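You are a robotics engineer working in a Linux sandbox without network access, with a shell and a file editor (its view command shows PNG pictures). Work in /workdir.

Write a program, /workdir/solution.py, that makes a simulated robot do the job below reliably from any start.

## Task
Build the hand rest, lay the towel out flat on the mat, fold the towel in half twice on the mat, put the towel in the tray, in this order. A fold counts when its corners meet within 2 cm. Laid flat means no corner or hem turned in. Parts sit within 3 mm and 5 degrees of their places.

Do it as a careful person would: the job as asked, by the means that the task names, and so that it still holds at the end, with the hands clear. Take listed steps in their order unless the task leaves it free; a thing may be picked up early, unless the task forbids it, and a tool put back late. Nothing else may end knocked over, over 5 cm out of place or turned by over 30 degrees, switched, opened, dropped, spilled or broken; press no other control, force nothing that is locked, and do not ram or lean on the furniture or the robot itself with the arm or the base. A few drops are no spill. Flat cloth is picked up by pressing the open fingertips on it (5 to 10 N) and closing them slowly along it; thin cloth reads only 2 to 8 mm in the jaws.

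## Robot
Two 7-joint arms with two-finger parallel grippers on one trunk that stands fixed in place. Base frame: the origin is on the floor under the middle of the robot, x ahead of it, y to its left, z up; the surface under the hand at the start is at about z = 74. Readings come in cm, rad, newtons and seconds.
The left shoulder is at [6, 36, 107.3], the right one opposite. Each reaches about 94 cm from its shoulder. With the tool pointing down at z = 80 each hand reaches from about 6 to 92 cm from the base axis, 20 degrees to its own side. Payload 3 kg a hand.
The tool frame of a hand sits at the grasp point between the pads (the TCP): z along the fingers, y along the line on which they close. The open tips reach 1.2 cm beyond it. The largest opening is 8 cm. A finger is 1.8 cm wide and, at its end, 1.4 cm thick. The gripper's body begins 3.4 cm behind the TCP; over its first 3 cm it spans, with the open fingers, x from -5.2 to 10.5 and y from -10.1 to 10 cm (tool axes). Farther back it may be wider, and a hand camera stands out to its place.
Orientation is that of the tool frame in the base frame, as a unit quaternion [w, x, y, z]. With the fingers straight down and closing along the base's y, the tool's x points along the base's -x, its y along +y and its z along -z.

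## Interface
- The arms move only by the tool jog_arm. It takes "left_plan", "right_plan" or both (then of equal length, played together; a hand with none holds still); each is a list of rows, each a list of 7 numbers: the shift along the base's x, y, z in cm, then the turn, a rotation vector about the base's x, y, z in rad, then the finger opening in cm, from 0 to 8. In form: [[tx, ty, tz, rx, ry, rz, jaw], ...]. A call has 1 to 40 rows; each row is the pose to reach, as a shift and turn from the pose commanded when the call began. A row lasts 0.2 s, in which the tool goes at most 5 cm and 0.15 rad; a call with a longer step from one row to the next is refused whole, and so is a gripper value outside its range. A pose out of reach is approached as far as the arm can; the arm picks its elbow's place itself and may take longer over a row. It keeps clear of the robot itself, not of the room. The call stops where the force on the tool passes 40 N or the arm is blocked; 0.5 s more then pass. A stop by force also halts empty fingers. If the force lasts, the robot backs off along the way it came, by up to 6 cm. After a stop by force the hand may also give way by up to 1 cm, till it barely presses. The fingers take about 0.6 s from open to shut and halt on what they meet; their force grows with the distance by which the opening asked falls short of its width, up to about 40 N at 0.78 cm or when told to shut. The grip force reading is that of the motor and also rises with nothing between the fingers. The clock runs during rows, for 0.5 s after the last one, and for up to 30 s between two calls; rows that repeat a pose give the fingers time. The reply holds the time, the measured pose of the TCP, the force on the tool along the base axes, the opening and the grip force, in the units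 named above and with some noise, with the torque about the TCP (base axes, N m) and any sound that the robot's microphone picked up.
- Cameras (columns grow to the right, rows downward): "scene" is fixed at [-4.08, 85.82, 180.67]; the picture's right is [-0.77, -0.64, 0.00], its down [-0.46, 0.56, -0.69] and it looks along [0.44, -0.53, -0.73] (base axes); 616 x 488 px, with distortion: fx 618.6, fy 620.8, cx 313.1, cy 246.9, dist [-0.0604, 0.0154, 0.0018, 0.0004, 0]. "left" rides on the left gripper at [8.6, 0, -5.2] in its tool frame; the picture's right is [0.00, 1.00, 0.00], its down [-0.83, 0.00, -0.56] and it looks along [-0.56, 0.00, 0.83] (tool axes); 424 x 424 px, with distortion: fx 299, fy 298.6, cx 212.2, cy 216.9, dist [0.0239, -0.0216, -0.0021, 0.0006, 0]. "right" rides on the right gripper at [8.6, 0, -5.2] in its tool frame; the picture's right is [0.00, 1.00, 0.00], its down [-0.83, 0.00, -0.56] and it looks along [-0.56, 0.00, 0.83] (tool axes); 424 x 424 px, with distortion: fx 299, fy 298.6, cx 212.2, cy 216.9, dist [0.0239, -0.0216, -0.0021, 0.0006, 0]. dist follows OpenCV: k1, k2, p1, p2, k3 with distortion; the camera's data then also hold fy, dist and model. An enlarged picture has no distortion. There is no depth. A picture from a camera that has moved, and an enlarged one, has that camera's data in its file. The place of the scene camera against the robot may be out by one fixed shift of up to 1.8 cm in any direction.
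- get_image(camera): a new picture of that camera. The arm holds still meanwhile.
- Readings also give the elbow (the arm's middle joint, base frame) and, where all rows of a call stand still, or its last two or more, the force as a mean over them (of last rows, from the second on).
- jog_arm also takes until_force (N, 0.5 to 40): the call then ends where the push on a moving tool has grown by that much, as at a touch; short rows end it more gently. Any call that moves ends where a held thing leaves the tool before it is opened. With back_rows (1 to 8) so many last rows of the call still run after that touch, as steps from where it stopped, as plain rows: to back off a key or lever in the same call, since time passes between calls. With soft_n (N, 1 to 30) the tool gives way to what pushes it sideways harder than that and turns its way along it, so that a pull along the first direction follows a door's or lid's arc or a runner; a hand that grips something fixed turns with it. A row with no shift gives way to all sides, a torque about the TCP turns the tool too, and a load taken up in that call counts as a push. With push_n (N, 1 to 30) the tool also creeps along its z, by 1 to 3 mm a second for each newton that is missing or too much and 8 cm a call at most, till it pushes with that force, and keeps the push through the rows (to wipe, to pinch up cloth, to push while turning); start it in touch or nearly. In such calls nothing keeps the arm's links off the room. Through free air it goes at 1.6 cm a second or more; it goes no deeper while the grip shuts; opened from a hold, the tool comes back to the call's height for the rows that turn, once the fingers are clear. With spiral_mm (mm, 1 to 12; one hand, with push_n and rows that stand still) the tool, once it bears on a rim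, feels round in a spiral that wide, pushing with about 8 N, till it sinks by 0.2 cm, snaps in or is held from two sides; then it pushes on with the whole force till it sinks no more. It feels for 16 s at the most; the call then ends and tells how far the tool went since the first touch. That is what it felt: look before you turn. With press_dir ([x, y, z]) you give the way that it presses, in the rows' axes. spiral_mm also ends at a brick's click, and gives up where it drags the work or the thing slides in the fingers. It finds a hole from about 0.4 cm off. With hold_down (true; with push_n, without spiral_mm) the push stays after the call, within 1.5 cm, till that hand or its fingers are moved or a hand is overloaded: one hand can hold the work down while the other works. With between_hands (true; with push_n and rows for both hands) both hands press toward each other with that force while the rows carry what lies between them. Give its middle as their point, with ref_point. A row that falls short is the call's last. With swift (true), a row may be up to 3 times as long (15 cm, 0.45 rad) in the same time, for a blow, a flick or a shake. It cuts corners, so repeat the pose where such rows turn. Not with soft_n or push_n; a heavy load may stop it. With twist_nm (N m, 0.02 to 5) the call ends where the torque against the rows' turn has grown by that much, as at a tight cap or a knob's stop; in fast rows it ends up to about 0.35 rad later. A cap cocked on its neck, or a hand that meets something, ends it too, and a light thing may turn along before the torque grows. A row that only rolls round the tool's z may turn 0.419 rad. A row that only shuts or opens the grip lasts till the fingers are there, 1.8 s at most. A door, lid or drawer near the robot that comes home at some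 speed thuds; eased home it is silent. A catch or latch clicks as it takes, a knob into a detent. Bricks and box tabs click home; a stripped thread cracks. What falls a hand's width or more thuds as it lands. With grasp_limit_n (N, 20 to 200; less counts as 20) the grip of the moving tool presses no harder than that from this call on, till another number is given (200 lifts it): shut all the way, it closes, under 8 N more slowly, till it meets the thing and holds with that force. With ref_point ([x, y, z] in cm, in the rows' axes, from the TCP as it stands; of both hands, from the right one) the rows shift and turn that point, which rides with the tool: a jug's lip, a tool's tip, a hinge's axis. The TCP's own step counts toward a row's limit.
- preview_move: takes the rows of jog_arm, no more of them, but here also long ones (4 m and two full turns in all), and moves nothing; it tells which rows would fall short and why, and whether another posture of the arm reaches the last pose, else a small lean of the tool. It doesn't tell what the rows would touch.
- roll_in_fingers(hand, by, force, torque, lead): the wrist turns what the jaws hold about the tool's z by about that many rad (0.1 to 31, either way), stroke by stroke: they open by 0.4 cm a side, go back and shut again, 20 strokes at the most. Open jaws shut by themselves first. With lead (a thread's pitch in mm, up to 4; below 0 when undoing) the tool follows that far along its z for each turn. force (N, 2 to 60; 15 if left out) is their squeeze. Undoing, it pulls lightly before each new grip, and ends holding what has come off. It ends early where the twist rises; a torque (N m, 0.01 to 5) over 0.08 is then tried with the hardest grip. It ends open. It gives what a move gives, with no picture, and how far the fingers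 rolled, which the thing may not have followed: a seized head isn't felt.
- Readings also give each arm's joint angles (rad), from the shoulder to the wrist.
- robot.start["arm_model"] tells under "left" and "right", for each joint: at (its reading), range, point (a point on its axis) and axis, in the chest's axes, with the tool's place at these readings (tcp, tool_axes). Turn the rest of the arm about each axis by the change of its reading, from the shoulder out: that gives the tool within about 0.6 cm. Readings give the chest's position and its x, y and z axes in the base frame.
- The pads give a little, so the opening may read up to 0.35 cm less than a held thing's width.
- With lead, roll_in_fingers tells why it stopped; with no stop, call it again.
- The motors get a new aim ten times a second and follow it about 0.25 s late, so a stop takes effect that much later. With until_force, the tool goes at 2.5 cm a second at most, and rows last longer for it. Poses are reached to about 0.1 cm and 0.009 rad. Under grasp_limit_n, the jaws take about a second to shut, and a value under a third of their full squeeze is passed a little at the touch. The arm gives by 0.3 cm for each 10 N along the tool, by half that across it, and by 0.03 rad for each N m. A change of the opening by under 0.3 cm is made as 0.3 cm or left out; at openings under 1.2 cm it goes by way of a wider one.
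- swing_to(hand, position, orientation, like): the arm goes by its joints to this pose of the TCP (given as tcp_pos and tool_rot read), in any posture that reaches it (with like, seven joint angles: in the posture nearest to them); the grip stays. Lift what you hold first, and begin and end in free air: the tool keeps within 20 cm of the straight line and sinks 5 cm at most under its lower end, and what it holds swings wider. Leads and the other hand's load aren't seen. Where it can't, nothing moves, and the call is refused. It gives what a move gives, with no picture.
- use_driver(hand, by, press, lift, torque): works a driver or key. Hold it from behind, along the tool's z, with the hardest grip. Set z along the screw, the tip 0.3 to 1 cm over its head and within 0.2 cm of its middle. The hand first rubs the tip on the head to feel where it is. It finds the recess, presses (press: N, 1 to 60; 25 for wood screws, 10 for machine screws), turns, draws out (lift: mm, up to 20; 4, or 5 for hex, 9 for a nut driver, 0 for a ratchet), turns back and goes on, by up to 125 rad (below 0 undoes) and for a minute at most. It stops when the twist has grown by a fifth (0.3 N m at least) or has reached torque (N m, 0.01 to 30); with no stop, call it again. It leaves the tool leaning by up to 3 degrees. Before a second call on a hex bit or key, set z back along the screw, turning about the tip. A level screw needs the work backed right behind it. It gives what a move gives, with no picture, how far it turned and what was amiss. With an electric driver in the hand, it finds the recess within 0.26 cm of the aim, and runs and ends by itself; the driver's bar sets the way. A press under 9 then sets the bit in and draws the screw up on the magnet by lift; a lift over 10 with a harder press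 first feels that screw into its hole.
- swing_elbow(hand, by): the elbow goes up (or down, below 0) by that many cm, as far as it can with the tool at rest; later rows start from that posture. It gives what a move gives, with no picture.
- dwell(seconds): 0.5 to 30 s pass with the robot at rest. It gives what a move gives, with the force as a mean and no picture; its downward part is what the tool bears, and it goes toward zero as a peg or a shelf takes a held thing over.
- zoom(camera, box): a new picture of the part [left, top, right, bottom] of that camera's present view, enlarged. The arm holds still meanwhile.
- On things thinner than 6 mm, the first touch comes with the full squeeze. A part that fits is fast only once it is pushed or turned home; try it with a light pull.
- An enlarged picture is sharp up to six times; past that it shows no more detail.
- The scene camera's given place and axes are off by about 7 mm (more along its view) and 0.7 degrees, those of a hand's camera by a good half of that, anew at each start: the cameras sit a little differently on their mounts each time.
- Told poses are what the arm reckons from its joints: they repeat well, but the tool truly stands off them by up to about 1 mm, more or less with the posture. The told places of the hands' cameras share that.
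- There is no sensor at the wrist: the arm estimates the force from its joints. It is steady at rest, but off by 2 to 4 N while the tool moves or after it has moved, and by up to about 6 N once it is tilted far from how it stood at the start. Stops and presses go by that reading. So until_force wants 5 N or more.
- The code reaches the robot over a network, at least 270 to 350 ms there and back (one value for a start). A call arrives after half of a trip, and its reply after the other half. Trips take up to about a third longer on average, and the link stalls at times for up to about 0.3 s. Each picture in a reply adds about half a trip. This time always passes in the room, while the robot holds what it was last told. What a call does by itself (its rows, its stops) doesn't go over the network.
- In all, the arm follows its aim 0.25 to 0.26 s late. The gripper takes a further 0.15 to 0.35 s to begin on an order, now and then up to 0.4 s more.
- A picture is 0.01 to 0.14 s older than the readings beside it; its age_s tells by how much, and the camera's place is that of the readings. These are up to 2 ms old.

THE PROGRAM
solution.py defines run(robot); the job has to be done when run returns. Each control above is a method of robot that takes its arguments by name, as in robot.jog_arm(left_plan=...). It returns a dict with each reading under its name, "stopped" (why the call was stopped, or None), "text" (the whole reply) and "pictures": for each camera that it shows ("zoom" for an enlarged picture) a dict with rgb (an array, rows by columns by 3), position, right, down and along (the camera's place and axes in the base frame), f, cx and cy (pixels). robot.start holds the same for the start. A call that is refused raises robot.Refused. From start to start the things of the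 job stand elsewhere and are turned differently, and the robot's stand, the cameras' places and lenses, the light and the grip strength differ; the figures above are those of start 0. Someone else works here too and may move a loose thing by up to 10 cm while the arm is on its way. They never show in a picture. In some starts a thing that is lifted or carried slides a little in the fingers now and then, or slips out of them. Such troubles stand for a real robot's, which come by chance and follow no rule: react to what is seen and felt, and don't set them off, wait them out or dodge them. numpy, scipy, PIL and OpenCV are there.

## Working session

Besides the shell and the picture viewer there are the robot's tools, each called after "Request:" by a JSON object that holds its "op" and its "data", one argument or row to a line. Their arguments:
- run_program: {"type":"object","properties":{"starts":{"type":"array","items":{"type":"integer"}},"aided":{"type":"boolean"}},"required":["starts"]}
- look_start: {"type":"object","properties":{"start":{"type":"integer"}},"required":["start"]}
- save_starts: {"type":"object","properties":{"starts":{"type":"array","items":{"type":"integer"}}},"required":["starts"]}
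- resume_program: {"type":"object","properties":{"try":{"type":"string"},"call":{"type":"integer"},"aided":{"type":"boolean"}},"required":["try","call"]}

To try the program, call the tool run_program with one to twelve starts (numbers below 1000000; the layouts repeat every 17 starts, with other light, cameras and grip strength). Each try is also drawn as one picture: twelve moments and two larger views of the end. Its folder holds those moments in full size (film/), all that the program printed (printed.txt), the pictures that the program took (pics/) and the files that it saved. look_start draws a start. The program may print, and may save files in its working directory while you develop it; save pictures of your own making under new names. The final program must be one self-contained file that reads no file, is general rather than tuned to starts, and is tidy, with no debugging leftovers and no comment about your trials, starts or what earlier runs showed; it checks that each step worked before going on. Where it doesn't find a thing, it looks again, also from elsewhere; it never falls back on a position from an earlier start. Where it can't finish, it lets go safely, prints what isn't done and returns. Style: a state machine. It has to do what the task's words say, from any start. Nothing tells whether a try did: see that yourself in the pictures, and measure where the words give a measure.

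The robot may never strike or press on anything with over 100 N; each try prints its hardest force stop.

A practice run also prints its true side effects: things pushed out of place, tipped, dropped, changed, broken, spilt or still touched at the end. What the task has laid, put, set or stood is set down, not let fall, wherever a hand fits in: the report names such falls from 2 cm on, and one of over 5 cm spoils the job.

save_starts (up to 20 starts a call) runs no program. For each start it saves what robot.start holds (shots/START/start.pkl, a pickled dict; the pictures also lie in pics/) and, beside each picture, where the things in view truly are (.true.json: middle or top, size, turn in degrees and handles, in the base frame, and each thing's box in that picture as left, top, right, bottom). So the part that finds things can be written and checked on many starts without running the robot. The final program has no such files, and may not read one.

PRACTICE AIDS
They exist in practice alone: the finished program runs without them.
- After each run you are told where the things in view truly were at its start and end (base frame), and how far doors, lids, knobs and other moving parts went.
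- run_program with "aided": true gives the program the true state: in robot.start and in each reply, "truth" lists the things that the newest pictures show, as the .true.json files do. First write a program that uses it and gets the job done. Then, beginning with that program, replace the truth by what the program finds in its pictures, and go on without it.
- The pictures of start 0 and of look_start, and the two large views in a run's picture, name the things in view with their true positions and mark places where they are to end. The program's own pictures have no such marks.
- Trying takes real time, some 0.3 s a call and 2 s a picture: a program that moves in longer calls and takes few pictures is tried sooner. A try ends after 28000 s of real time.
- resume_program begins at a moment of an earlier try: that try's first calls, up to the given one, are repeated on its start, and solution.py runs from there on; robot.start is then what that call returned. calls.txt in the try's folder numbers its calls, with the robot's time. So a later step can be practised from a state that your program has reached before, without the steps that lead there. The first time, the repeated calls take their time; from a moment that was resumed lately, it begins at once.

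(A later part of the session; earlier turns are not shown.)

```bash
cd /workdir && cat src/e_towel.py
```

```text
# ---------------------------------------------------------------- the towel

@dataclass(frozen=True)
class Pinch:
    """A way to pinch cloth up: the outer finger sweeps the edge towards the inner one, which stays put."""
    opening: float
    outside: float
    dip: float
    force: float
    bulk: float
    least: float


ONE_LAYER = Pinch(opening=3.4, outside=0.3, dip=0.4, force=7, bulk=0.6, least=0.12)
FURTHER_IN = Pinch(opening=4.0, outside=-1.2, dip=0.0, force=8, bulk=0.6, least=0.12)
TOP_LAYER = Pinch(opening=3.4, outside=-1.8, dip=0.0, force=6, bulk=0.6, least=0.12)
PEEL = Pinch(opening=3.4, outside=-3.0, dip=0.0, force=6, bulk=0.6, least=0.12)
TWO_LAYERS = Pinch(opening=4.5, outside=0.4, dip=0.9, force=7, bulk=1.6, least=0.52)
PACKET = Pinch(opening=5.5, outside=0.5, dip=1.6, force=6, bulk=2.5, least=0.6)
BUNCH = Pinch(opening=5.0, outside=2.5, dip=0.0, force=7, bulk=5.0, least=0.12)
# A fold's arc: the share of the way, the height as a share of the way's length, and the hand's lean.
ARC = ((0.04, 0.075, 0), (0.2, 0.265, 0), (0.4, 0.42, 0.1), (0.55, 0.435, 0.2), (0.8, 0.245, 0.4),
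       (0.95, 0.075, 0.5), (1, 0, 0.5))
# The second fold takes the inner layer round a shorter bend than the outer one, so the first fold leaves its left
# corner this far ahead and inward of the one below, and its right corner as far the other way.
STAGGER = np.array([0.4, -0.6])
MEET = 1.7


def wrist_margin(hand, xy, yaw):
    """How much further the wrist could turn either way, with the upright tool at that place and yaw."""
    return 2.6 - abs(wrap(yaw - bearing(xy[:2] - SHOULDER[hand][:2]) + 0.8 * SIDE[hand]))


def triangulate(corners):
    """The tip of a corner seen from two places, with its height."""
    def tips(z):
        return np.array([c.view.on_plane(c.view.project(at_height(c.tip, MAT_TOP + LAYER)), z) for c in corners])

    heights = np.arange(MAT_TOP + LAYER, TABLE + 6, 0.1)
    return tips(min(heights, key=lambda z: dist(*tips(z)) ** 2 + 0.02 * (z - heights[0]) ** 2))[-1]


class Folder:
    """The states that spread the towel, fold it and put it in the tray."""

    def __init__(self, bench):
        self.bench, self.rig = bench, bench.rig
        self.tray = None
        self.towel = None
        self.holding = {}
        self.lowest = {}
        self.reached = self.begin
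        self.retries = 0
        self.misses = 0
        self.lifts = 0
        self.lays = 0
        self.points = 0
        self.setbacks = 0

    # ---- what is where

    def obstacles(self):
        """Points of the leaflet behind the mat and of the tray's rim."""
        leaflet = place(box((20,), np.arange(-24, 30), np.arange(0, 27)), self.bench.mat)
        leaflet[:, 0] += 0.55 * (leaflet[:, 2] - TABLE)
        edge = np.linspace(-TRAY.length / 2, TRAY.length / 2, 21)
        rim = np.vstack([box(edge, edge[::20], (TRAY.height,)), box(edge[::20], edge, (TRAY.height,))])
        return np.vstack([leaflet, place(rim, self.tray)])

    def look_down(self, hand, xy, height=41):
        """A picture from over a place, or from as near to that as the arm comes."""
        self.rig.rise(hand, CRUISE + 5)
        eye = vec(min(xy[0], self.bench.mat[0] + 6), xy[1], TABLE + height)
        self.rig.go(hand, *camera_pose(eye, 0.0, 0.1 + math.atan2(xy[0] - eye[0], height)), 8.0)
        return self.rig.look(hand)

    def find_tray(self):
        self.bench.make_way("right")
        grid = Grid(self.bench.mat[:2] + (-30, -60), self.bench.mat[:2] + (30, 10), 0.5)
        views = []
        for x, y in ((-7, -31), (-3, -22), (-10, -38)):
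            views.append(self.look_down("right", self.bench.on_mat(x, y), 36))
            pose = find(views, TRAY, grid, hints=[self.tray] * (self.tray is not None))
            if pose is not None:
                pose = fit(views, TRAY, vec(pose[:2], TABLE, pose[3]))[0]
                self.tray = vec(pose[:3], wrap(pose[3], math.pi / 2))
                self.note("found", TRAY, self.tray, "")
                return
        raise Setback("the tray is not to be seen")

    def overview(self, hand):
        """The towel's outline, looked for where it last was and then all over the table."""
        self.bench.make_way(hand)
        spots = [self.towel] + [self.bench.on_mat(x, y) for x, y in ((0, 0), (12, -30), (0, 22), (-8, -28))]
        for spot in spots:
            try:
                outline = Outline(self.look_down(hand, spot), spot, 40)
            except Setback:
                continue
            if dist(outline.middle, spot[:2]) > 7 or outline.hidden.any():
                outline = Outline(self.look_down(hand, outline.middle, 43), outline.middle, 40)
            if outline.hidden.any():
                self.bench.park(hand)
                outline = Outline(self.look_down(hand, outline.middle, 45), outline.middle, 40)
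            self.towel = outline.middle
            self.note("outline", outline, None, "")
            return outline
        raise Setback("the towel is not to be seen")

    # ---- handling

    def aim(self, hand, edge, inward, pinch, swings=(0.0,)):
        """The cost, closing direction and yaw of the best way for a hand to pinch an edge; None if there is none."""
        options, obstacles = [], self.obstacles()
        for swing, face in product(swings, (1, -1)):
            along = heading(bearing(inward) + swing)
            yaw = bearing(along) + face * SIDE[hand] * math.pi / 2
            pose = vec(edge[:2] + along * (pinch.opening / 2 - pinch.outside), MAT_TOP + 1.4, yaw)
            margin = wrist_margin(hand, pose, yaw)
            if margin > 0.05 and STRETCH[0] - 0.5 < stretch(hand, pose[:3], tool_rot(yaw)) < STRETCH[1] - 0.5:
                if hand_clearance(pose, pinch.opening, obstacles) > 0.4:
                    options.append((abs(swing) + 0.9 * (face < 0) + max(0.0, 0.3 - margin), along, yaw))
        return min(options, key=lambda option: option[0], default=None)

    def aim_at(self, hand, corner, pinch=ONE_LAYER):
        return self.aim(hand, corner.tip, corner.inward, pinch, (0.0, -0.35, 0.35, -0.7, 0.7))

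    def pinch(self, hand, edge, inward, yaw, pinch):
        """Presses the open fingertips on the cloth and closes them slowly along it; returns whether it is held."""
        rig, inward3 = self.rig, vec(inward, 0)
        inner = vec(edge[:2], MAT_TOP + pinch.dip) + inward3 * (pinch.opening - pinch.outside)

        def pose(opening):
            opening = max(opening, pinch.bulk)
            roll = leaning(-inward, min(0.3, math.asin(pinch.dip / (opening + 1.4))))
            return inner + roll @ (UP * TIP - inward3 * opening / 2), roll @ tool_rot(yaw)

        pos, rot = pose(pinch.opening)
        raised = max(edge[2] - MAT_TOP, 0.4)
        rig.rise(hand, pos[2] + raised + 8)
        rig.travel(3.0, **{hand: [(pos + UP * (raised + 8), rot, pinch.opening), (pos + UP * (raised + 3),)]})
        if dist(rig.pos(hand)[:2], pos[:2]) > 0.5:
            raise Setback(f"the {hand} arm falls short")
        if not rig.follow({hand: [(pos - 2 * UP, rot)]}, 0.4, until_force=6):
            raise Setback("the fingers found nothing to press on")
        for _ in range(5):
            opening = min(rig.width(hand), pinch.opening)
            pos, rot = pose(opening)
            steps = [opening] * 3 + list(np.arange(opening - 0.35, 1.19, -0.35)) + [0.0] * 3
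            rows = [vec(pose(step)[0] - pos, rotvec(pose(step)[1] @ rot.T), step) for step in steps]
            if not rig.jog({hand: rows}, push_n=pinch.force, press_dir=[0, 0, -1]):
                break
        self.holding[hand] = bearing(inward) - yaw
        rig.grip(hand, 0.0)
        if rig.squeeze(hand) < 15 and rig.width(hand) > 0.12 and V["firm"]:
            self.note("weak", None, None, (hand, rig.width(hand), rig.squeeze(hand)))
            rig.jog({hand: [np.zeros(7)]}, grasp_limit_n=V["firm"])
            self.note("firm", None, None, (hand, rig.width(hand), rig.squeeze(hand)))
        rig.follow({hand: [(rig.pos(hand) + UP * 1.5 + inward3 * 0.2,)]}, 1.0)
        self.note("pinched", None, rig.pos(hand), (hand, rig.width(hand), rig.squeeze(hand)))
        if rig.width(hand) < pinch.least:
            self.let_go([hand])
        return hand in self.holding

    def pinch_corner(self, hand, corner, pinches=(ONE_LAYER, FURTHER_IN)):
        """Looks at a corner from close by and pinches it, in one way after another till it is held."""
        rig = self.rig
        _, inward, yaw = self.aim_at(hand, corner) or self.aim_at(hand, corner, pinches[0])
        for pinch in pinches:
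            rig.rise(hand, CRUISE)
            rig.go(hand, vec(corner.tip + inward, CRUISE), tool_rot(yaw), pinch.opening)
            again = Outline(rig.look(hand), corner.tip, 9).tip_near(corner)
            if again is None:
                raise Setback("the corner is not where it was")
            tip = triangulate([corner, again]) if pinch is pinches[0] else vec(again.tip, MAT_TOP + LAYER)
            self.note("corner", again, tip, hand)
            if self.pinch(hand, tip, inward, yaw, pinch):
                return
        raise Setback("the pinch did not take the corner")

    def pinch_edge(self, hand, edge, inward, yaw, pinch):
        if not self.pinch(hand, edge, inward, yaw, pinch):
            raise Setback("the pinch did not take the edge")

    def carry(self, step, **ways):
        """Moves hands that hold the towel."""
        stopped = self.rig.follow(ways, step)
        if stopped or any(self.rig.width(hand) < 0.08 for hand in self.holding):
            raise Setback(stopped or "the towel has slipped out")

    def let_go(self, hands=HANDS, opening=4.0, away=(0, 0)):
        """Opens the fingers slowly, so that the pinched edge springs back, and lifts them off."""
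        rig, ways = self.rig, {}
        for hand in [hand for hand in hands if hand in self.holding]:
            pos = rig.pos(hand)
            ways[hand] = [(None, None, jaw) for jaw in (*np.linspace(max(1.2, rig.width(hand) + 0.4), opening, 4), opening)]
            ways[hand] += [(pos + vec(away, 2),), (pos + vec(away, 12),)]
            del self.holding[hand]
        if ways:
            rig.travel(3.0, **ways)

    def facing(self, hand, xy, inward):
        """The yaw at which the pinched cloth leaves the hand in a direction, as it did when it lay."""
        yaw = bearing(inward) - self.holding[hand]
        return split_rot(hand, tool_rot(yaw if wrist_margin(hand, xy, yaw) > 0.25 else yaw + math.pi))[0]

    def arrive(self, state):
        """Notes the state from which to go on after a setback."""
        if state != self.reached:
            self.reached, self.retries = state, 0

    # ---- spreading

    def begin(self):
        self.bench.calibrate("right")
        self.find_tray()
        self.towel = self.bench.on_mat(16, -28)
        return self.look_over

    def look_over(self):
        """Sees how the towel lies, and chooses what brings it nearer to lying flat."""
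        self.arrive(self.look_over)
        outline = self.overview("right")
        if lies_flat(outline) and self.well_placed(outline):
            self.lifts = self.lays = 0
            return partial(self.fold_once, outline)
        pair = self.best_pair(outline)
        if pair:
            return partial(self.take_pair, *pair)
        return partial(self.lift, outline, lambda corner: corner.doubt * (outline.span(corner.tip) < 36))

    def unfold(self):
        """Takes the top layer of a badly folded towel by its corner, to spread it anew."""
        self.arrive(self.look_over)
        outline = self.overview("right")
        return partial(self.lift, outline, lambda corner: dist(corner.tip, outline.quad()[3].tip), peel=True)

    def well_placed(self, outline):
        tips = place(at_height([c.tip for c in outline.quad()], TABLE), invert(self.bench.mat))
        return np.all(np.abs(tips[:, :2]) < (MAT.length / 2, MAT.width / 2)) and tips[:, 0].max() < 15.3

    def best_pair(self, outline):
        """The left and right corner that most likely end one edge of the towel, if the hands can take them."""
        nearly_open = outline.area > 0.72 * TOWEL ** 2
        if self.lays >= (5 if nearly_open else 2):
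            return None
        corners = outline.quad() if nearly_open else [c for c in outline.corners if c.doubt < 1.3]
        options = []
        for left, right in product(corners, repeat=2):
            gap = left.tip - right.tip
            if 24 < np.linalg.norm(gap) < 31 and abs(wrap(bearing(gap) - math.pi / 2)) < 1.1:
                aims = self.aim_at("left", left), self.aim_at("right", right)
                if None not in aims:
                    cost = min(left.doubt, 3) + min(right.doubt, 3) + 0.3 * (aims[0][0] + aims[1][0])
                    cost += 0.3 * min(outline.stray(left.tip, right.tip), 4) + 0.3 * abs(np.linalg.norm(gap) - TOWEL)
                    options.append((cost, left, right))
        cost, *pair = min(options, key=lambda option: option[0], default=(math.inf,))
        self.note("pair", None, None, (round(cost, 1), nearly_open))
        return pair if cost < (7.0 if nearly_open else 3.5) else None

    def lift(self, outline, doubt, peel=False):
        """Pinches the likeliest corner with the nearer hand, or else the middle of the heap."""
        self.lifts, self.lays, options = self.lifts + 1, 0, []
        pinches = (PEEL, FURTHER_IN) if peel or self.lifts % 3 == 0 else (ONE_LAYER, FURTHER_IN)
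        for hand, corner in product(HANDS, outline.corners):
            aim = self.aim_at(hand, corner, pinches[0])
            if aim and SIDE[hand] * (corner.tip[1] - self.bench.mat[1]) > -18:
                options.append((doubt(corner) + 0.2 * aim[0] + dist(corner.tip, SHOULDER[hand][:2]) / 100, hand, corner))
        options.sort(key=lambda option: option[0])
        self.misses += 1
        if options and self.misses % 3:
            _, hand, corner = options[0]
            self.bench.make_way(hand)
            self.pinch_corner(hand, corner, pinches)
        else:
            hand = min(HANDS, key=lambda h: dist(outline.middle, SHOULDER[h][:2]))
            spots = [p + (outline.middle - p) * share for p in outline.points[::15] for share in (0.3, 0.6, 1.0)]
            aims = [(spot, self.aim(hand, spot, vec(0, 1), BUNCH, (0.0, -0.8, 0.8, 1.6))) for spot in spots]
            spot, aim = max((a for a in aims if a[1]), key=lambda a: outline.depth(a[0]), default=(None, None))
            if aim is None:
                raise Setback("the towel is out of reach")
            self.bench.make_way(hand)
            self.pinch_edge(hand, vec(spot, TABLE + 7), *aim[1:], BUNCH)
        return partial(self.trail, hand)

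    def trail(self, hand):
        """Lets the towel hang from one hand and draws it down across the mat, which lays its farthest corner bare."""
        rig, side, on_mat = self.rig, SIDE[hand], self.bench.on_mat
        top, pos = TABLE + 44, rig.pos(hand)
        start, end = on_mat(9, -16 * side, top), on_mat(-8, 22 * side, TABLE + 6.5)
        lane = unit((end - start)[:2])
        rot = leaning(lane, 0.4) @ tool_rot(self.facing(hand, end, -lane))
        over = vec(min(pos[0], start[0]), pos[1], top)
        self.carry(3.0, **{hand: [(vec(pos[:2], max(pos[2], CRUISE + 4)),), (over, rot), (start,)]})
        self.towel = on_mat(0, 0)
        self.carry(2.0, **{hand: [(start,)] * 4 + [(start + vec(lane * 8, -5),), (end,)]})
        self.misses = 0
        return partial(self.regrasp, hand)

    def from_held(self, hand):
        """The outline of the towel while a hand holds it, and its corners that may be next to the held one."""
        free, held = OTHER[hand], self.rig.pos(hand)[:2]
        outline = Outline(self.look_down(free, self.bench.on_mat(0, -3 * SIDE[hand]), 43), self.towel, 40)
        self.note("outline", outline, held, np.linalg.norm(outline.points - held, axis=1).max())
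        return outline, [c for c in outline.corners if 24.5 < dist(c.tip, held) < 30.5
                         and SIDE[hand] * (held - c.tip)[1] > 6 and self.aim_at(free, c)]

    def regrasp(self, hand):
        """With a corner in hand, takes a second one; with any other point, changes to a corner."""
        free, held = OTHER[hand], self.rig.pos(hand)[:2]
        outline, neighbours = self.from_held(hand)
        tail = outline.farthest(np.linalg.norm(outline.points - held, axis=1))
        if dist(tail.tip, held) < 33 or not self.aim_at(free, tail):
            self.bench.park(free)
            self.carry(2.0, **{hand: [(vec(held, TABLE + 5), tool_rot(self.rig.yaw(hand)))]})
            self.let_go()
            return partial(self.lift, self.overview(free), lambda c: 0.4 * min(c.doubt, 3) - 0.3 * dist(c.tip, held))
        if neighbours and neighbours[0].doubt < 1.0:
            self.pinch_corner(free, neighbours[0])
            return partial(self.lay_out, neighbours[0].inward)
        self.pinch_corner(free, tail)
        return partial(self.lay_triangle, free)

    def lay_triangle(self, keeper):
        """Hangs the towel by two opposite corners and lays it down doubled, the other two corners at its point."""
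        on_mat = self.bench.on_mat
        half = self.hang(on_mat(10, 2, TABLE + 27), 19.3, 0)
        path = ((10, 23), (5, 19), (-8, 5), (-11, 4))
        self.carry(2.0, **{h: [(on_mat(x, 2 + SIDE[h] * half, TABLE + z),) for x, z in path] for h in HANDS})
        self.towel = on_mat(-3, 2)
        self.let_go([OTHER[keeper]])
        return partial(self.take_point, keeper)

    def take_point(self, hand):
        """Pinches the upper of the two corners at the triangle's point."""
        free, held, ahead = OTHER[hand], self.rig.pos(hand)[:2], heading(self.bench.mat[3])
        outline, neighbours = self.from_held(hand)
        point = max(neighbours, key=lambda c: c.tip @ ahead - 1.5 * c.doubt, default=None)
        if point is None or (point.tip - held) @ ahead < 10:
            point = outline.farthest(outline.points @ ahead)
        if not (22 < dist(point.tip, held) < 31 and (point.tip - held) @ ahead > 10 and self.aim_at(free, point)):
            self.bench.park(free)
            return partial(self.trail, hand)
        self.points += 1
        self.pinch_corner(free, point, (TOP_LAYER, ONE_LAYER) if self.points % 2 else (ONE_LAYER, TOP_LAYER))
        if self.rig.width(free) > 0.68:
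            self.let_go([free])
            self.pinch_corner(free, point, [TOP_LAYER])
        return partial(self.lay_out, point.inward)

    def take_pair(self, left, right):
        self.bench.make_way("left")
        self.pinch_corner("left", left)
        self.pinch_corner("right", right)
        return partial(self.lay_out, left.inward + right.inward)

    def hang(self, middle, half, way):
        """Lifts the towel and draws it taut between the hands, to half each side of a point or as far as it gives."""
        rig = self.rig
        gap = (rig.pos("left") - rig.pos("right"))[:2]
        start = (rig.pos("left") + rig.pos("right"))[:2] / 2
        slack = min(np.linalg.norm(gap) / 2, half - 0.8)
        path = np.linspace(vec(start, CRUISE - 5), vec(0.7 * middle[:2] + 0.3 * start, middle[2] + 2), 9)
        angles = np.linspace(bearing(gap), math.pi / 2, 9)
        ways = {}
        for hand, side in SIDE.items():
            yaws = np.linspace(rig.yaw(hand), self.facing(hand, self.bench.on_mat(0, half * side), vec(-way, -side)), 9)
            ways[hand] = [(at + side * slack * vec(heading(angle), 0), tool_rot(yaw))
                          for at, angle, yaw in zip(path, angles, yaws)] + [(middle + vec(0, side * slack, 0),)]
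        self.carry(3.0, **ways)
        taut = rig.follow({h: [(middle + vec(0, SIDE[h] * half, 0),)] for h in HANDS}, 0.3, until_force=6)
        half = dist(rig.pos("left"), rig.pos("right")) / 2 - (0.4 if taut else 0.0)
        self.note("hang", None, vec(way, slack, half, rig.width("left"), rig.width("right")), taut is not None)
        return half

    def lay_out(self, inward):
        """Hangs the towel by one edge and draws it onto the mat, with the side that lay inward of that edge trailing."""
        rig, on_mat = self.rig, self.bench.on_mat
        self.lays += 1
        way = np.sign(across((rig.pos("left") - rig.pos("right"))[:2]) @ inward)
        half = self.hang(on_mat(-1.2 - 17.5 * way, 0.8, TABLE + 32), 13.3, way)
        path = ((-17.5, 30), (-11, 26), (9, 5), (13.2, 3.5))
        self.carry(2.0, **{h: [(on_mat(-1.2 + x * way, 0.8 + SIDE[h] * half, TABLE + z),) for x, z in path] for h in HANDS})
        self.towel = on_mat(-1, 0)
        self.let_go()
        return self.look_over

    # ---- folding

    def fold_over(self, goals, along):
        """Takes the pinched edge in an arc to where it is to lie, and lets go."""
        ways = {}
        for hand, goal in goals.items():
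            start, yaw = self.rig.pos(hand), self.rig.yaw(hand)
            ways[hand] = [(start + (goal - start) * share + UP * height * dist(start, goal),
                           leaning(along, lean) @ tool_rot(yaw)) for share, height, lean in ARC]
        self.carry(2.0, **ways)
        self.let_go(HANDS, 3.5, 2 * along)

    def stack(self, outline, side, floor):
        """Looks straight down on the layers at the folded towel's near left or near right corner."""
        near_right, far_right, far_left, near_left = (corner.tip for corner in outline.quad())
        ahead = unit(far_right - near_right + across(far_right - far_left))
        axes, corner = np.array([ahead, -SIDE[side] * across(ahead)]), near_left if side == "left" else near_right
        middle = vec(corner + vec(6, 6) @ axes, floor + 1.5)
        self.rig.rise("right", CRUISE)
        self.rig.go("right", jaw=8.0)
        view = self.rig.look_at("right", vec(corner + vec(2, 2) @ axes, middle[2]), 30,
                                around=middle + box((-11, 11), (-11, 11), (0,)))
        return Stack(Outline(view, middle, 11, floor + 1.2), axes)

    def nudge(self, point, shift):
        """Draws the top layer along under the closed fingertips."""
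        rig = self.rig
        rig.travel(3.0, right=[(vec(point, TABLE + 10), tool_rot(), 0.0), (vec(point, TABLE + 5),)])
        if not rig.lower("right", MAT_TOP):
            raise Setback("the fingers found nothing to press on")
        start = rig.pos("right") + 0.12 * UP
        end = start + vec(shift, 0)
        rig.travel(0.5, right=[(start,), (start,), (end,), (end,), (end + UP,)])

    def align(self, outline, side, offset):
        """Nudges the top corner to its place over the lowest one; returns whether the corners meet."""
        for tries in range(3):
            stack = self.stack(outline, side, MAT_TOP)
            way = self.lowest[side] + offset @ stack.axes - stack.top
            self.note("stack", stack, way, (side, tries, stack.spread(self.lowest[side])))
            if tries == 2 or not 0.5 < np.linalg.norm(way) < 4:
                break
            self.nudge(stack.top + vec(3, 3.5) @ stack.axes, way)
        return stack.spread(self.lowest[side]) < MEET

    def fold_once(self, outline):
        """Lays the far edge on the near one, with both hands."""
        near_right, far_right, far_left, near_left = (corner.tip for corner in outline.quad())
        hem = unit(far_left - far_right)
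        along, goals = across(hem), {}
        self.bench.make_way("left")
        for hand, far, near in (("left", far_left, near_left), ("right", far_right, near_right)):
            inset = -SIDE[hand] * 2.4 * hem
            self.pinch_edge(hand, vec(far + inset, MAT_TOP), along, bearing(along) + SIDE[hand] * math.pi / 2, ONE_LAYER)
            goals[hand] = vec(near + inset - 2.4 * along + 0.8 * STAGGER @ [-SIDE[hand] * along, -hem], MAT_TOP + 3.1)
            self.lowest[hand] = near - 0.2 * along
        self.fold_over(goals, along)
        self.towel = (3 * (near_left + near_right) + far_left + far_right) / 8
        return self.check_once

    def check_once(self):
        self.arrive(self.check_once)
        outline = self.overview("right")
        if has_sides(outline, 14.8, 30.1) and all(self.align(outline, side, SIDE[side] * STAGGER) for side in HANDS):
            return self.fold_twice
        return self.unfold

    def fold_twice(self):
        """Lays the right end on the left one, so that the fold faces the tray."""
        near_right, far_right, far_left, near_left = (corner.tip for corner in self.overview("right").quad())
        left, right = (near_left + far_left) / 2, (near_right + far_right) / 2
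        along = unit(left - right)
        self.pinch_edge("right", vec(right, MAT_TOP + LAYER), along, bearing(along) - math.pi / 2, TWO_LAYERS)
        self.fold_over({"right": vec(left - 3.3 * along + 0.5 * across(along), MAT_TOP + 4.4)}, along)
        self.towel = (3 * left + right) / 4
        return self.check_twice

    def check_twice(self):
        self.arrive(self.check_twice)
        outline = self.overview("right")
        if not has_sides(outline, 15.2, 15.2):
            return self.check_once
        return self.stow if self.align(outline, "left", vec(0, -0.15)) else self.unfold

    def stow(self):
        """Takes the folded towel by its fold, which leaves the corners alone, and draws it over the tray's rim."""
        rig, hand = self.rig, "right"
        self.find_tray()
        near, far = (corner.tip for corner in self.overview(hand).quad()[:2])
        aim = self.aim(hand, (near + far) / 2, across(unit(far - near)), PACKET)
        if aim is None:
            raise Setback("the folded towel is out of reach")
        _, inward, yaw = aim
        self.pinch_edge(hand, vec((near + far) / 2, MAT_TOP + 4 * LAYER), inward, yaw, PACKET)
        self.arrive(self.check_stowed)
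        swing = wrap(self.tray[3] - bearing(inward), math.pi / 2)
        back, floor = vec(heading(bearing(inward) + swing), 0), vec(self.tray[:2], TRAY_FLOOR)
        way = [(floor + x * back + z * UP, tool_rot(yaw + swing)) for x, z in ((13, 6), (-3.4, 6), (-4.2, 3.2))]
        self.carry(1.5, **{hand: [(vec(rig.pos(hand)[:2], TRAY_FLOOR + 6),)] + way})
        self.towel = self.tray[:2]
        self.let_go(HANDS, 4.5)
        return self.check_stowed

    def check_stowed(self):
        """The towel has to lie within the tray's rim, with its corners still together."""
        self.find_tray()
        outline = self.overview("right")
        off = self.tray[:2] - outline.middle
        reach = np.abs(place(at_height(outline.points, TABLE), invert(self.tray))[:, :2]).max()
        self.note("tray", None, off, reach)
        if not has_sides(outline, 15.2, 15.2):
            return self.unfold
        if np.linalg.norm(off) > 7:
            return self.stow
        if reach > TRAY.width / 2:
            self.nudge(outline.middle, off)
            raise Setback("the towel lay on the tray's rim")
        stack = self.stack(outline, "left", TRAY_FLOOR)
        self.note("stack", stack, vec(0, 0), ("left", 0, stack.spread()))
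        return None if stack.spread() < MEET else self.unfold

    def recover(self):
        rig = self.rig
        self.setbacks += 1
        self.retries += 1
        held = [hand for hand in self.holding if rig.width(hand) > 0.08]
        if held and rig.pos(held[0])[2] > TABLE + 8:
            middle = np.mean([rig.pos(hand) for hand in self.holding], 0)
            shift = self.bench.on_mat(-4, 0, TABLE + 8) - middle
            rig.follow({hand: [(rig.pos(hand) + shift, tool_rot(rig.yaw(hand)))] for hand in self.holding}, 2.0)
            self.towel = self.bench.on_mat(0, 0)
        self.let_go()
        for hand in HANDS:
            self.bench.park(hand)
        return self.unfold if self.retries > 3 and self.reached not in (self.begin, self.look_over) else self.reached

    def note(self, *a):
        pass
```

```bash
cd /workdir && cat src/a_base.py src/b_rig.py src/c_towel.py
```

```text
import copy
import math
from dataclasses import dataclass
from functools import partial
from itertools import product, zip_longest

import cv2
import numpy as np
from scipy import ndimage, optimize
from scipy.spatial.transform import Rotation

HANDS = ("left", "right")
SIDE = {"left": 1.0, "right": -1.0}
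OTHER = {"left": "right", "right": "left"}
UP = np.array([0.0, 0.0, 1.0])
TABLE = 74.0

# The arm, and the hand in tool axes; lengths are in cm throughout.
SHOULDER = {hand: np.array([6.0, 36.0 * side, 107.3]) for hand, side in SIDE.items()}
STRETCH = (22.5, 70.5)
WRIST_BEHIND, WRIST_ASIDE = 20.7, 8.8
TIP = 1.2
CAMERA_AT = np.array([8.6, 0.0, -5.2])
CAMERA_TILT = 0.597
CAMERA_AXES = np.array([[0.0, 1.0, 0.0], [-0.827, 0.0, -0.562], [-0.562, 0.0, 0.827]]).T

# Colours as log(red / green) and log(blue / green), with the table top as grey.
COLOURS = {"grey": (0.0, 0.0), "salmon": (0.28, -0.04), "teal": (-0.28, 0.02), "pink": (0.58, 0.2),
           "purple": (0.22, 0.4), "wood": (0.22, -0.33), "brass": (0.3, -0.8)}
USUAL_CAST = (-0.01, 0.045)


# ---------------------------------------------------------------- geometry

def vec(*parts):
    """Joins numbers and sequences into one float vector."""
    return np.concatenate([np.atleast_1d(np.asarray(p, float)) for p in parts])


def unit(v):
    v = np.asarray(v, float)
    return v / np.maximum(np.linalg.norm(v, axis=-1, keepdims=True), 1e-9)


def dist(a, b):
    return float(np.linalg.norm(np.asarray(a, float) - np.asarray(b, float)))


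def heading(angle):
    return np.array([math.cos(angle), math.sin(angle)])


def bearing(v):
    return math.atan2(v[1], v[0])


def across(v):
    """The plane vector turned a quarter turn to the left."""
    return np.array([-v[1], v[0]])


def wrap(angle, period=2 * math.pi):
    return (angle + period / 2) % period - period / 2


def turn(rotvec):
    return Rotation.from_rotvec(rotvec).as_matrix()


def rotvec(matrix):
    return Rotation.from_matrix(matrix).as_rotvec()


def tool_rot(yaw=0.0, pitch=0.0, roll=0.0):
    """Fingers down, closing across the direction yaw. Pitch swings the tips along yaw, roll to its left."""
    down = np.diag([-1.0, 1.0, -1.0])
    return turn([0, 0, yaw]) @ turn([0, -pitch, 0]) @ turn([roll, 0, 0]) @ down


def place(points, pose):
    """Points of a thing in the base frame. Its pose is x, y, z, yaw and perhaps a slope along its length."""
    (c, s), (level, rise) = heading(pose[3]), heading(pose[4] if len(pose) > 4 else 0.0)
    axes = np.array([[c * level, s * level, rise], [-s, c, 0], [-c * rise, -s * rise, level]])
    return np.asarray(points, float) @ axes + pose[:3]


def compose(first, second):
    return vec(place(second[:3], first), first[3] + second[3])


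def invert(pose):
    return vec(place(-pose[:3], vec(0, 0, 0, -pose[3])), -pose[3])


def at_height(xy, z):
    xy = np.asarray(xy, float)[..., :2]
    return np.concatenate([xy, np.full_like(xy[..., :1], z)], -1)


def box(xs, ys, zs):
    return np.array([(x, y, z) for x in xs for y in ys for z in zs], float)


# ---------------------------------------------------------------- pictures

class View:
    """A picture without distortion, sorted into colours, and the camera that took it."""

    def __init__(self, picture, cast=USUAL_CAST):
        rgb = np.ascontiguousarray(picture["rgb"])
        self.pos = np.array(picture["position"], float)
        axes = np.array([picture["right"], picture["down"], picture["along"]], float).T
        self.rot = Rotation.from_matrix(axes).as_matrix()
        self.f = np.array([picture["f"], picture.get("fy", picture["f"])], float)
        self.c = np.array([picture["cx"], picture["cy"]], float)
        self.clear = np.ones(rgb.shape[:2], np.float32)
        if picture.get("dist") is not None:
            k = np.array([[self.f[0], 0, self.c[0]], [0, self.f[1], self.c[1]], [0, 0, 1]])
            maps = cv2.initUndistortRectifyMap(k, np.array(picture["dist"], float), None, k,
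                                               rgb.shape[1::-1], cv2.CV_32FC1)
            rgb = cv2.remap(rgb, *maps, cv2.INTER_CUBIC, borderMode=cv2.BORDER_REPLICATE)
            self.clear = cv2.remap(self.clear, *maps, cv2.INTER_NEAREST)
        self.rgb = rgb
        self.light = np.log(cv2.GaussianBlur(rgb.astype(np.float32), (0, 0), 0.8) + 4)
        self.sort(cast)

    def sort(self, cast):
        self.chroma = self.light[..., [0, 2]] - self.light[..., 1:2] - np.float32(cast)
        centres = np.array(list(COLOURS.values()), np.float32)
        self.labels = np.argmax(self.chroma @ centres.T - (centres ** 2).sum(1) / 2, -1)

    def mask(self, *colours):
        return np.isin(self.labels, [list(COLOURS).index(c) for c in colours]).astype(np.float32)

    def hide_fingers(self, opening):
        for side in (-1, 1):
            finger = np.vstack([box((-1.1, 1.1), (-0.2, 1.6), (TIP + 0.2,)), box((-1.4, 1.4), (-0.2, 2.4), (-1.5,)),
                                box((-1.6, 1.6), (0.0, 3.2), (-4.5,))])
            finger[:, 1] = side * (finger[:, 1] + opening / 2)
            self.hide(self.pos + (finger - CAMERA_AT) @ CAMERA_AXES @ self.rot.T)

    def hide(self, solid):
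        """Marks what a convex solid covers as not seen."""
        cv2.fillConvexPoly(self.clear, cv2.convexHull(np.int32(np.round(self.project(solid)))), 0)

    def remounted(self, error):
        """The same picture, its camera shifted and turned by an error given in the camera's axes."""
        view = copy.copy(self)
        view.pos, view.rot = self.pos + self.rot @ error[:3], self.rot @ turn(error[3:])
        return view

    def depth(self, points):
        return np.maximum((np.asarray(points, float) - self.pos) @ self.rot[:, 2], 0.5)

    def project(self, points):
        local = (np.asarray(points, float) - self.pos) @ self.rot
        return local[..., :2] / np.maximum(local[..., 2:], 0.5) * self.f + self.c

    def rays(self, pixels):
        flat = (np.asarray(pixels, float) - self.c) / self.f
        return np.concatenate([flat, np.ones_like(flat[..., :1])], -1) @ self.rot.T

    def on_plane(self, pixels, z):
        rays = self.rays(pixels)
        return self.pos + rays * (z - self.pos[2]) / np.minimum(rays[..., 2:], -1e-3)

    def pick(self, image, pixels):
        """The image's values at the pixels; NaN where the camera sees nothing."""
        where = np.moveaxis(pixels[..., ::-1], -1, 0)
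        seen = ndimage.map_coordinates(self.clear, where, order=0) > 0
        return np.where(seen, ndimage.map_coordinates(image, where, order=1), np.nan)

    def sample(self, points, *colours):
        return self.pick(self.mask(*colours), self.project(points))




# ---------------------------------------------------------------- the robot

class Setback(Exception):
    """A step did not go as meant. The state machine looks again and takes it from there."""


def split_rot(hand, rot):
    """A tool orientation as a yaw, within the turn that the hand's wrist allows, and a lean."""
    swing = np.cross(-UP, rot[:, 2])
    lean = unit(swing) * math.atan2(np.linalg.norm(swing), -rot[2, 2])
    upright = turn(-lean) @ rot
    middle = -0.9 * SIDE[hand]
    yaw = middle + wrap(bearing(-upright[:2, 0]) - middle)
    return vec(yaw, turn([0, 0, -yaw]) @ lean)


def join_rot(parts):
    return turn([0, 0, parts[0]]) @ turn(parts[1:]) @ tool_rot()


def leaning(towards, angle):
    """The turn that leans an upright hand's wrist in a direction."""
    return turn(vec(across(towards), 0) * angle)


def stretch(hand, pos, rot):
    """How far from the shoulder the wrist joint has to be for a tool pose."""
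    to_shoulder = SHOULDER[hand] - (pos - WRIST_BEHIND * rot[:, 2])
    along = to_shoulder @ rot[:, 2]
    return math.hypot(along, np.linalg.norm(to_shoulder - along * rot[:, 2]) - WRIST_ASIDE)


def eased(hand, row):
    """A row of position, orientation and opening, with the tool leaning as far as the arm needs to get there."""
    pos, rot = row[:3], join_rot(row[3:7])
    outward = unit((pos - SHOULDER[hand])[:2]) * (1 if stretch(hand, pos, rot) < np.mean(STRETCH) else -1)
    for angle in np.arange(0, 1.0, 0.02):
        leant = leaning(outward, angle) @ rot
        if STRETCH[0] < stretch(hand, pos, leant) < STRETCH[1]:
            return vec(pos, split_rot(hand, leant), row[7]) if angle else row
    return row


def subdivided(track, step):
    """Steps along a track of rows for one or two hands, none of them longer than the arms accept."""
    rows = [track[0]]
    for goal in track[1:]:
        change = goal - rows[-1]
        longest = max(np.linalg.norm(change[:, :3], axis=1).max() / step,
                      np.linalg.norm(change[:, 3:7], axis=1).max() / 0.13)
        rows += list(np.linspace(rows[-1], goal, max(1, math.ceil(longest - 0.01)) + 1)[1:])
    return rows


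def camera_pose(eye, yaw=0.0, tilt=0.0):
    """The tool pose that puts the hand's camera at eye, looking down and by tilt towards yaw."""
    rot = tool_rot(yaw, tilt - CAMERA_TILT)
    return np.asarray(eye, float) - rot @ CAMERA_AT, rot


class Rig:
    """Moves the hands to poses in the base frame, and keeps the newest readings."""

    def __init__(self, robot):
        self.robot = robot
        self.read = dict(robot.start)
        self.jaw = {h: 0.0 if self.read[h + "_grip_force"] > 5 else min(self.width(h), 8.0) for h in HANDS}
        self.mount = {h: np.zeros(6) for h in HANDS}
        self.cast = {h: USUAL_CAST for h in HANDS}

    def call(self, name, **args):
        try:
            reply = getattr(self.robot, name)(**args)
        except self.robot.Refused as refusal:
            raise Setback(f"{name} was refused: {refusal}") from refusal
        self.read.update(reply)
        return reply

    def pos(self, hand):
        return np.array(self.read[hand + "_tcp_pos"], float)

    def rot(self, hand):
        w, x, y, z = self.read[hand + "_tool_rot"]
        return Rotation.from_quat([x, y, z, w]).as_matrix()

    def yaw(self, hand):
        return split_rot(hand, self.rot(hand))[0]

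    def pose(self, hand):
        return vec(self.pos(hand), self.yaw(hand))

    def width(self, hand):
        return float(self.read[hand + "_gripper_width"])

    def squeeze(self, hand):
        return float(self.read[hand + "_grip_force"])

    def force(self, hand):
        return np.array(self.read[hand + "_wrist_force"], float)

    def jog(self, plans, **options):
        """Plays rows as they are; returns why the call stopped, or None."""
        rows = {h + "_plan": np.round(np.array(plan, float), 4).tolist() for h, plan in plans.items()}
        stopped = self.call("jog_arm", **rows, **options)["stopped"]
        for hand, plan in plans.items():
            self.jaw[hand] = float(plan[-1][6])
        return stopped

    def follow(self, ways, step=4.5, **options):
        """Takes each hand through its (position, rotation, opening) stations; None keeps a value."""
        track = [np.array([vec(self.pos(h), split_rot(h, self.rot(h)), self.jaw[h]) for h in ways])]
        for stations in zip_longest(*ways.values(), fillvalue=()):
            track.append(track[-1].copy())
            for hand, row, station in zip(ways, track[-1], stations):
                pos, rot, jaw = (*station, None, None, None)[:3]
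                row[:3] = row[:3] if pos is None else pos
                row[3:7] = row[3:7] if rot is None else split_rot(hand, rot)
                row[7] = row[7] if jaw is None else jaw
        track = subdivided(track, step)
        track = subdivided(track[:1] + [np.array([*map(eased, ways, rows)]) for rows in track[1:]], step)
        for first in range(0, len(track) - 1, 40):
            plans = {}
            for hand, (base, *rows) in zip(ways, np.swapaxes(track[first:first + 41], 0, 1)):
                plans[hand] = [vec(row[:3] - base[:3], rotvec(join_rot(row[3:7]) @ join_rot(base[3:7]).T), row[7])
                               for row in rows]
            stopped = self.jog(plans, **options)
            if stopped:
                return stopped
        return None

    def travel(self, step=4.5, **ways):
        """Like follow, through free air: a stop is a setback."""
        stopped = self.follow(ways, step)
        if stopped:
            raise Setback(stopped)

    def go(self, hand, pos=None, rot=None, jaw=None, step=4.5):
        self.travel(step, **{hand: [(pos, rot, jaw)]})

    def rise(self, hand, z):
        if self.pos(hand)[2] < z - 0.3:
            self.go(hand, vec(self.pos(hand)[:2], z), step=3.0)

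    def settle(self, hand, pos, rot):
        """Brings the tool to a pose as exactly as the arm can."""
        for _ in range(3):
            self.go(hand, pos, rot, step=3.0)
            if dist(self.pos(hand)[:2], pos[:2]) < 0.04:
                break
        self.expect(hand, pos, rot)

    def expect(self, hand, pos, rot):
        if dist(self.pos(hand), pos) > 0.5 or np.linalg.norm(rotvec(self.rot(hand) @ rot.T)) > 0.1:
            raise Setback(f"the {hand} arm falls short")

    def drift(self, hand):
        """How far the upper arm has rolled out of its plain posture."""
        return abs(self.read[hand + "_joint angles"][2])

    def unwind(self, hand):
        """Gives an arm its plain posture again, with the tool where it is."""
        pos, side = self.pos(hand), SIDE[hand]
        swing = bearing(pos - SHOULDER[hand])
        self.call("swing_to", hand=hand, position=pos.tolist(), orientation=list(self.read[hand + "_tool_rot"]),
                  like=[-side * swing, -0.4, 0.0, 2.6, 0.0, 0.9, side * (self.yaw(hand) - swing)])

    def grip(self, hand, jaw):
        self.jog({hand: [vec(np.zeros(6), jaw)]})

    def lower(self, hand, z, force=6.0):
        """Goes straight down to the height z, or to a touch before it; returns whether it touched."""
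        return self.follow({hand: [(vec(self.pos(hand)[:2], z),)]}, 0.4, until_force=force) is not None

    def look(self, hand, around=None):
        """A picture of the hand's camera; enlarged to the given points, if any."""
        if around is None:
            return self.corrected(hand, self.call("get_image", camera=hand)["pictures"][hand])
        whole = self.robot.start["pictures"][hand]
        size = whole["rgb"].shape[1]
        local = ((np.asarray(around, float) - self.pos(hand)) @ self.rot(hand) - CAMERA_AT) @ CAMERA_AXES
        pixels = local[:, :2] / np.maximum(local[:, 2:], 1.0) * whole["f"] + [whole["cx"], whole["cy"]]
        half = float(np.clip(np.ptp(pixels, axis=0).max() / 2, size / 10, size / 2))
        middle = np.clip((pixels.min(0) + pixels.max(0)) / 2, half, size - half)
        box = [int(round(v)) for v in vec(middle - half, middle + half)]
        return self.corrected(hand, self.call("zoom", camera=hand, box=box)["pictures"]["zoom"])

    def corrected(self, hand, picture):
        view = View(picture, self.cast[hand])
        view.hide_fingers(self.width(hand))
        return view.remounted(self.mount[hand])

    def look_at(self, hand, point, far, yaw=0.0, tilt=0.0, around=None):
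        """Takes the hand's camera to where it sees the point from that far, and takes a picture."""
        self.go(hand, *camera_pose(point + far * vec(-math.sin(tilt) * heading(yaw), math.cos(tilt)), yaw, tilt))
        return self.look(hand, around)


# ---------------------------------------------------------------- seeing the towel

TOWEL = 29.5
LAYER = 0.43


@dataclass(eq=False)
class Corner:
    """A pointed place of the towel's outline. The less its doubt, the likelier it is one of the towel's own."""
    tip: np.ndarray
    inward: np.ndarray
    angle: float
    blunt: float
    rough: float
    creased: float
    view: View

    @property
    def doubt(self):
        return math.hypot((self.angle - 1.5) / 0.3, self.blunt / 0.4, self.rough / 0.08, self.creased / 0.06)


def straight_line(points):
    """The middle of some points, their direction from the first to the last, and their scatter about it."""
    middle = points.mean(0)
    _, spread, axes = np.linalg.svd(points - middle, full_matrices=False)
    return middle, axes[0] * np.sign(axes[0] @ (points[-1] - points[0])), spread[1] / math.sqrt(len(points))


class Outline:
    """The edge of the towel in one picture, taken to lie at the height z, as points in counter-clockwise order."""

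    STEP = 0.2

    def __init__(self, view, middle, radius, z=MAT_TOP + LAYER):
        grid = Grid(middle[:2] - radius, middle[:2] + radius, 0.12)
        self.view, self.z = view, z
        cover = view.sample(at_height(grid.xy, z), "purple")
        cloth = cv2.GaussianBlur(np.nan_to_num(cover), (0, 0), 1.0) > 0.5
        contours = cv2.findContours(np.uint8(cloth), cv2.RETR_EXTERNAL, cv2.CHAIN_APPROX_NONE)[0]
        cells = max(contours, key=cv2.contourArea, default=np.zeros((1, 1, 2), np.int32))
        self.area = cv2.contourArea(cells) * grid.cell ** 2
        if self.area < 8:
            raise Setback("the towel is not to be seen")
        cells = cells[:, 0, ::-1]
        points = ndimage.gaussian_filter1d(grid.xy[tuple(cells.T)], 1.0, axis=0, mode="wrap")
        hidden = ndimage.binary_dilation(np.isnan(cover), iterations=3, border_value=1)[tuple(cells.T)]
        run = np.cumsum(np.linalg.norm(points - np.roll(points, 1, 0), axis=1))
        along = np.arange(0, run[-1], self.STEP)
        self.points = np.stack([np.interp(along, run, c, period=run[-1]) for c in points.T], -1)
        self.hidden = np.interp(along, run, hidden, period=run[-1]) > 0
        moments = cv2.moments(np.float32(self.points))
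        self.middle = np.array([moments["m10"], moments["m01"]]) / moments["m00"]
        self.corners = self.find_corners()

    def depth(self, point):
        """How far inside the outline a point lies."""
        return cv2.pointPolygonTest(np.float32(self.points), (float(point[0]), float(point[1])), True)

    def span(self, point):
        """How far from a point the towel reaches."""
        return float(np.linalg.norm(self.points - point, axis=1).max())

    def find_corners(self):
        span = int(2.0 / self.STEP)
        ahead, behind = (unit(np.roll(self.points, k, 0) - self.points) for k in (-span, span))
        angles = np.arctan2((across(ahead.T).T * behind).sum(1), (ahead * behind).sum(1)) % (2 * math.pi)
        sharpest = (angles == ndimage.minimum_filter1d(angles, 2 * span - 1, mode="wrap")) & (angles < 2.3)
        seen = ~ndimage.maximum_filter1d(self.hidden, 2 * span + 1, mode="wrap")
        return sorted((self.corner_at(k) for k in np.flatnonzero(sharpest & seen)), key=lambda corner: corner.doubt)

    def corner_at(self, index):
        steps = np.arange(int(0.7 / self.STEP), int(3.6 / self.STEP))
        (one, first, scatter), (two, second, other) = (
            straight_line(self.points.take(index + way * steps, 0, mode="wrap")) for way in (1, -1))
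        meeting = one + first * np.linalg.lstsq(np.c_[first, -second], two - one, rcond=1e-3)[0][0]
        inward = unit(across(first - second))
        near = self.points.take(index + np.arange(-5, 6), 0, mode="wrap")
        tip = near[np.argmin(near @ inward)]
        weights = box(np.arange(0.6, 3.6, 0.25), np.arange(0.6, 3.6, 0.25), (1,))
        wedge = at_height(meeting + weights[:, :2] @ [first, second], self.z)
        light = np.nan_to_num(self.view.pick(self.view.light.mean(2), self.view.project(wedge)))
        creased = float(np.std(light - weights @ np.linalg.lstsq(weights, light, rcond=None)[0]))
        return Corner(tip, inward, math.acos(np.clip(first @ second, -1, 1)), dist(tip, meeting),
                      max(scatter, other), creased, self.view)

    def corner_near(self, point, reach):
        return min((c for c in self.corners if dist(c.tip, point[:2]) < reach),
                   key=lambda c: dist(c.tip, point[:2]), default=None)

    def farthest(self, distances):
        """The corner, sharp or not, at the point for which the given number is greatest."""
        return self.corner_at(int(np.argmax(np.where(self.hidden, -np.inf, distances))))

    def tip_near(self, corner):
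        """The same tip as a corner seen in another picture; None if no edge runs there."""
        gaps = np.linalg.norm(self.points - corner.tip, axis=1)
        if gaps[~self.hidden].min(initial=9) > 2.5:
            return None
        return self.corner_near(corner.tip, 2.0) or self.farthest(np.where(gaps < 2.5, -self.points @ corner.inward, -np.inf))

    def stray(self, start, end):
        """How far the outline strays from the straight line between two points."""
        return max(abs(self.depth(point)) for point in np.linspace(start, end, 20))

    def quad(self):
        """The outline's four main corners, counter-clockwise from the near right one."""
        frame = cv2.boxPoints(cv2.minAreaRect(np.float32(self.points)))
        frame = sorted(frame, key=lambda point: bearing(point - self.middle))
        return [self.corner_near(point, 2.5) or self.farthest(self.points @ (point - self.middle)) for point in frame]


def sides(corners):
    """The lengths of the right, far, left and near side."""
    return np.array([dist(a.tip, b.tip) for a, b in zip(corners, corners[1:] + corners[:1])])


def lies_flat(outline):
    """Whether the outline is the whole square, with no corner or hem turned in."""
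    corners = outline.quad()
    return (outline.area > 0.95 * TOWEL ** 2 and sides(corners).min() > TOWEL - 1.2
            and all(abs(c.angle - math.pi / 2) < 0.3 and c.blunt < 0.7 for c in corners)
            and all(outline.stray(a.tip, b.tip) < 1.1 for a, b in zip(corners, corners[1:] + corners[:1])))


def has_sides(outline, deep, wide):
    """Whether the outline is roughly that of the towel folded to a size."""
    return np.abs(sides(outline.quad()) - (deep, wide, deep, wide)).max() < 3.0


class Stack:
    """A corner of the folded towel from above: the top layer's own corner, and the tips that stick out from under it.

    Its axes run along the two edges, into the towel."""

    STEP = 0.05
    STEPS = np.arange(-1.5, 8.0, STEP)

    def __init__(self, outline, axes):
        self.axes = axes
        local = outline.points @ axes.T
        self.tips = [outline.points[np.argmin(local @ way)] for way in ((1, 0.4), (1, 1), (0.4, 1))]
        origin = (self.tips @ self.axes.T).min(0)
        cells = origin + np.stack(np.meshgrid(self.STEPS, self.STEPS, indexing="ij"), -1)
        pixels = outline.view.project(at_height(cells @ self.axes, outline.z))
        light = np.nan_to_num(outline.view.pick(outline.view.light.mean(2), pixels))
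        slant, inset = self.innermost_edge(light, 2.2, 6.0)
        other, depth = self.innermost_edge(light.T, inset + 0.8, 4.0)
        self.top = (origin + np.linalg.solve([[1, -other], [-slant, 1]], [depth, inset])) @ self.axes

    def innermost_edge(self, light, start, reach):
        """The slope and offset of the last line of light or shade that runs down a 3 cm strip of rows."""
        steps = self.STEPS
        rows = np.abs(steps - min(start, 4.5) - 1.5) < 1.5
        change = np.abs(ndimage.gaussian_filter(light, (8, 1.5), order=(0, 1)))[rows] / self.STEP
        sharp = (change > max(0.25, 8 * np.median(change[:, steps > 4]))) & (steps < reach)
        offsets = np.where(sharp, steps, 0).max(1)
        slope = float(np.clip(np.median(offsets[30:] - offsets[:-30]) / (30 * self.STEP), -0.25, 0.25))
        return slope, float(np.median(offsets - slope * steps[rows]))

    def spread(self, *covered):
        """How far apart the corners lie, with those that are known to lie out of sight."""
        return max(dist(a, b) for a, b in product([self.top, *self.tips, *covered], repeat=2))
```

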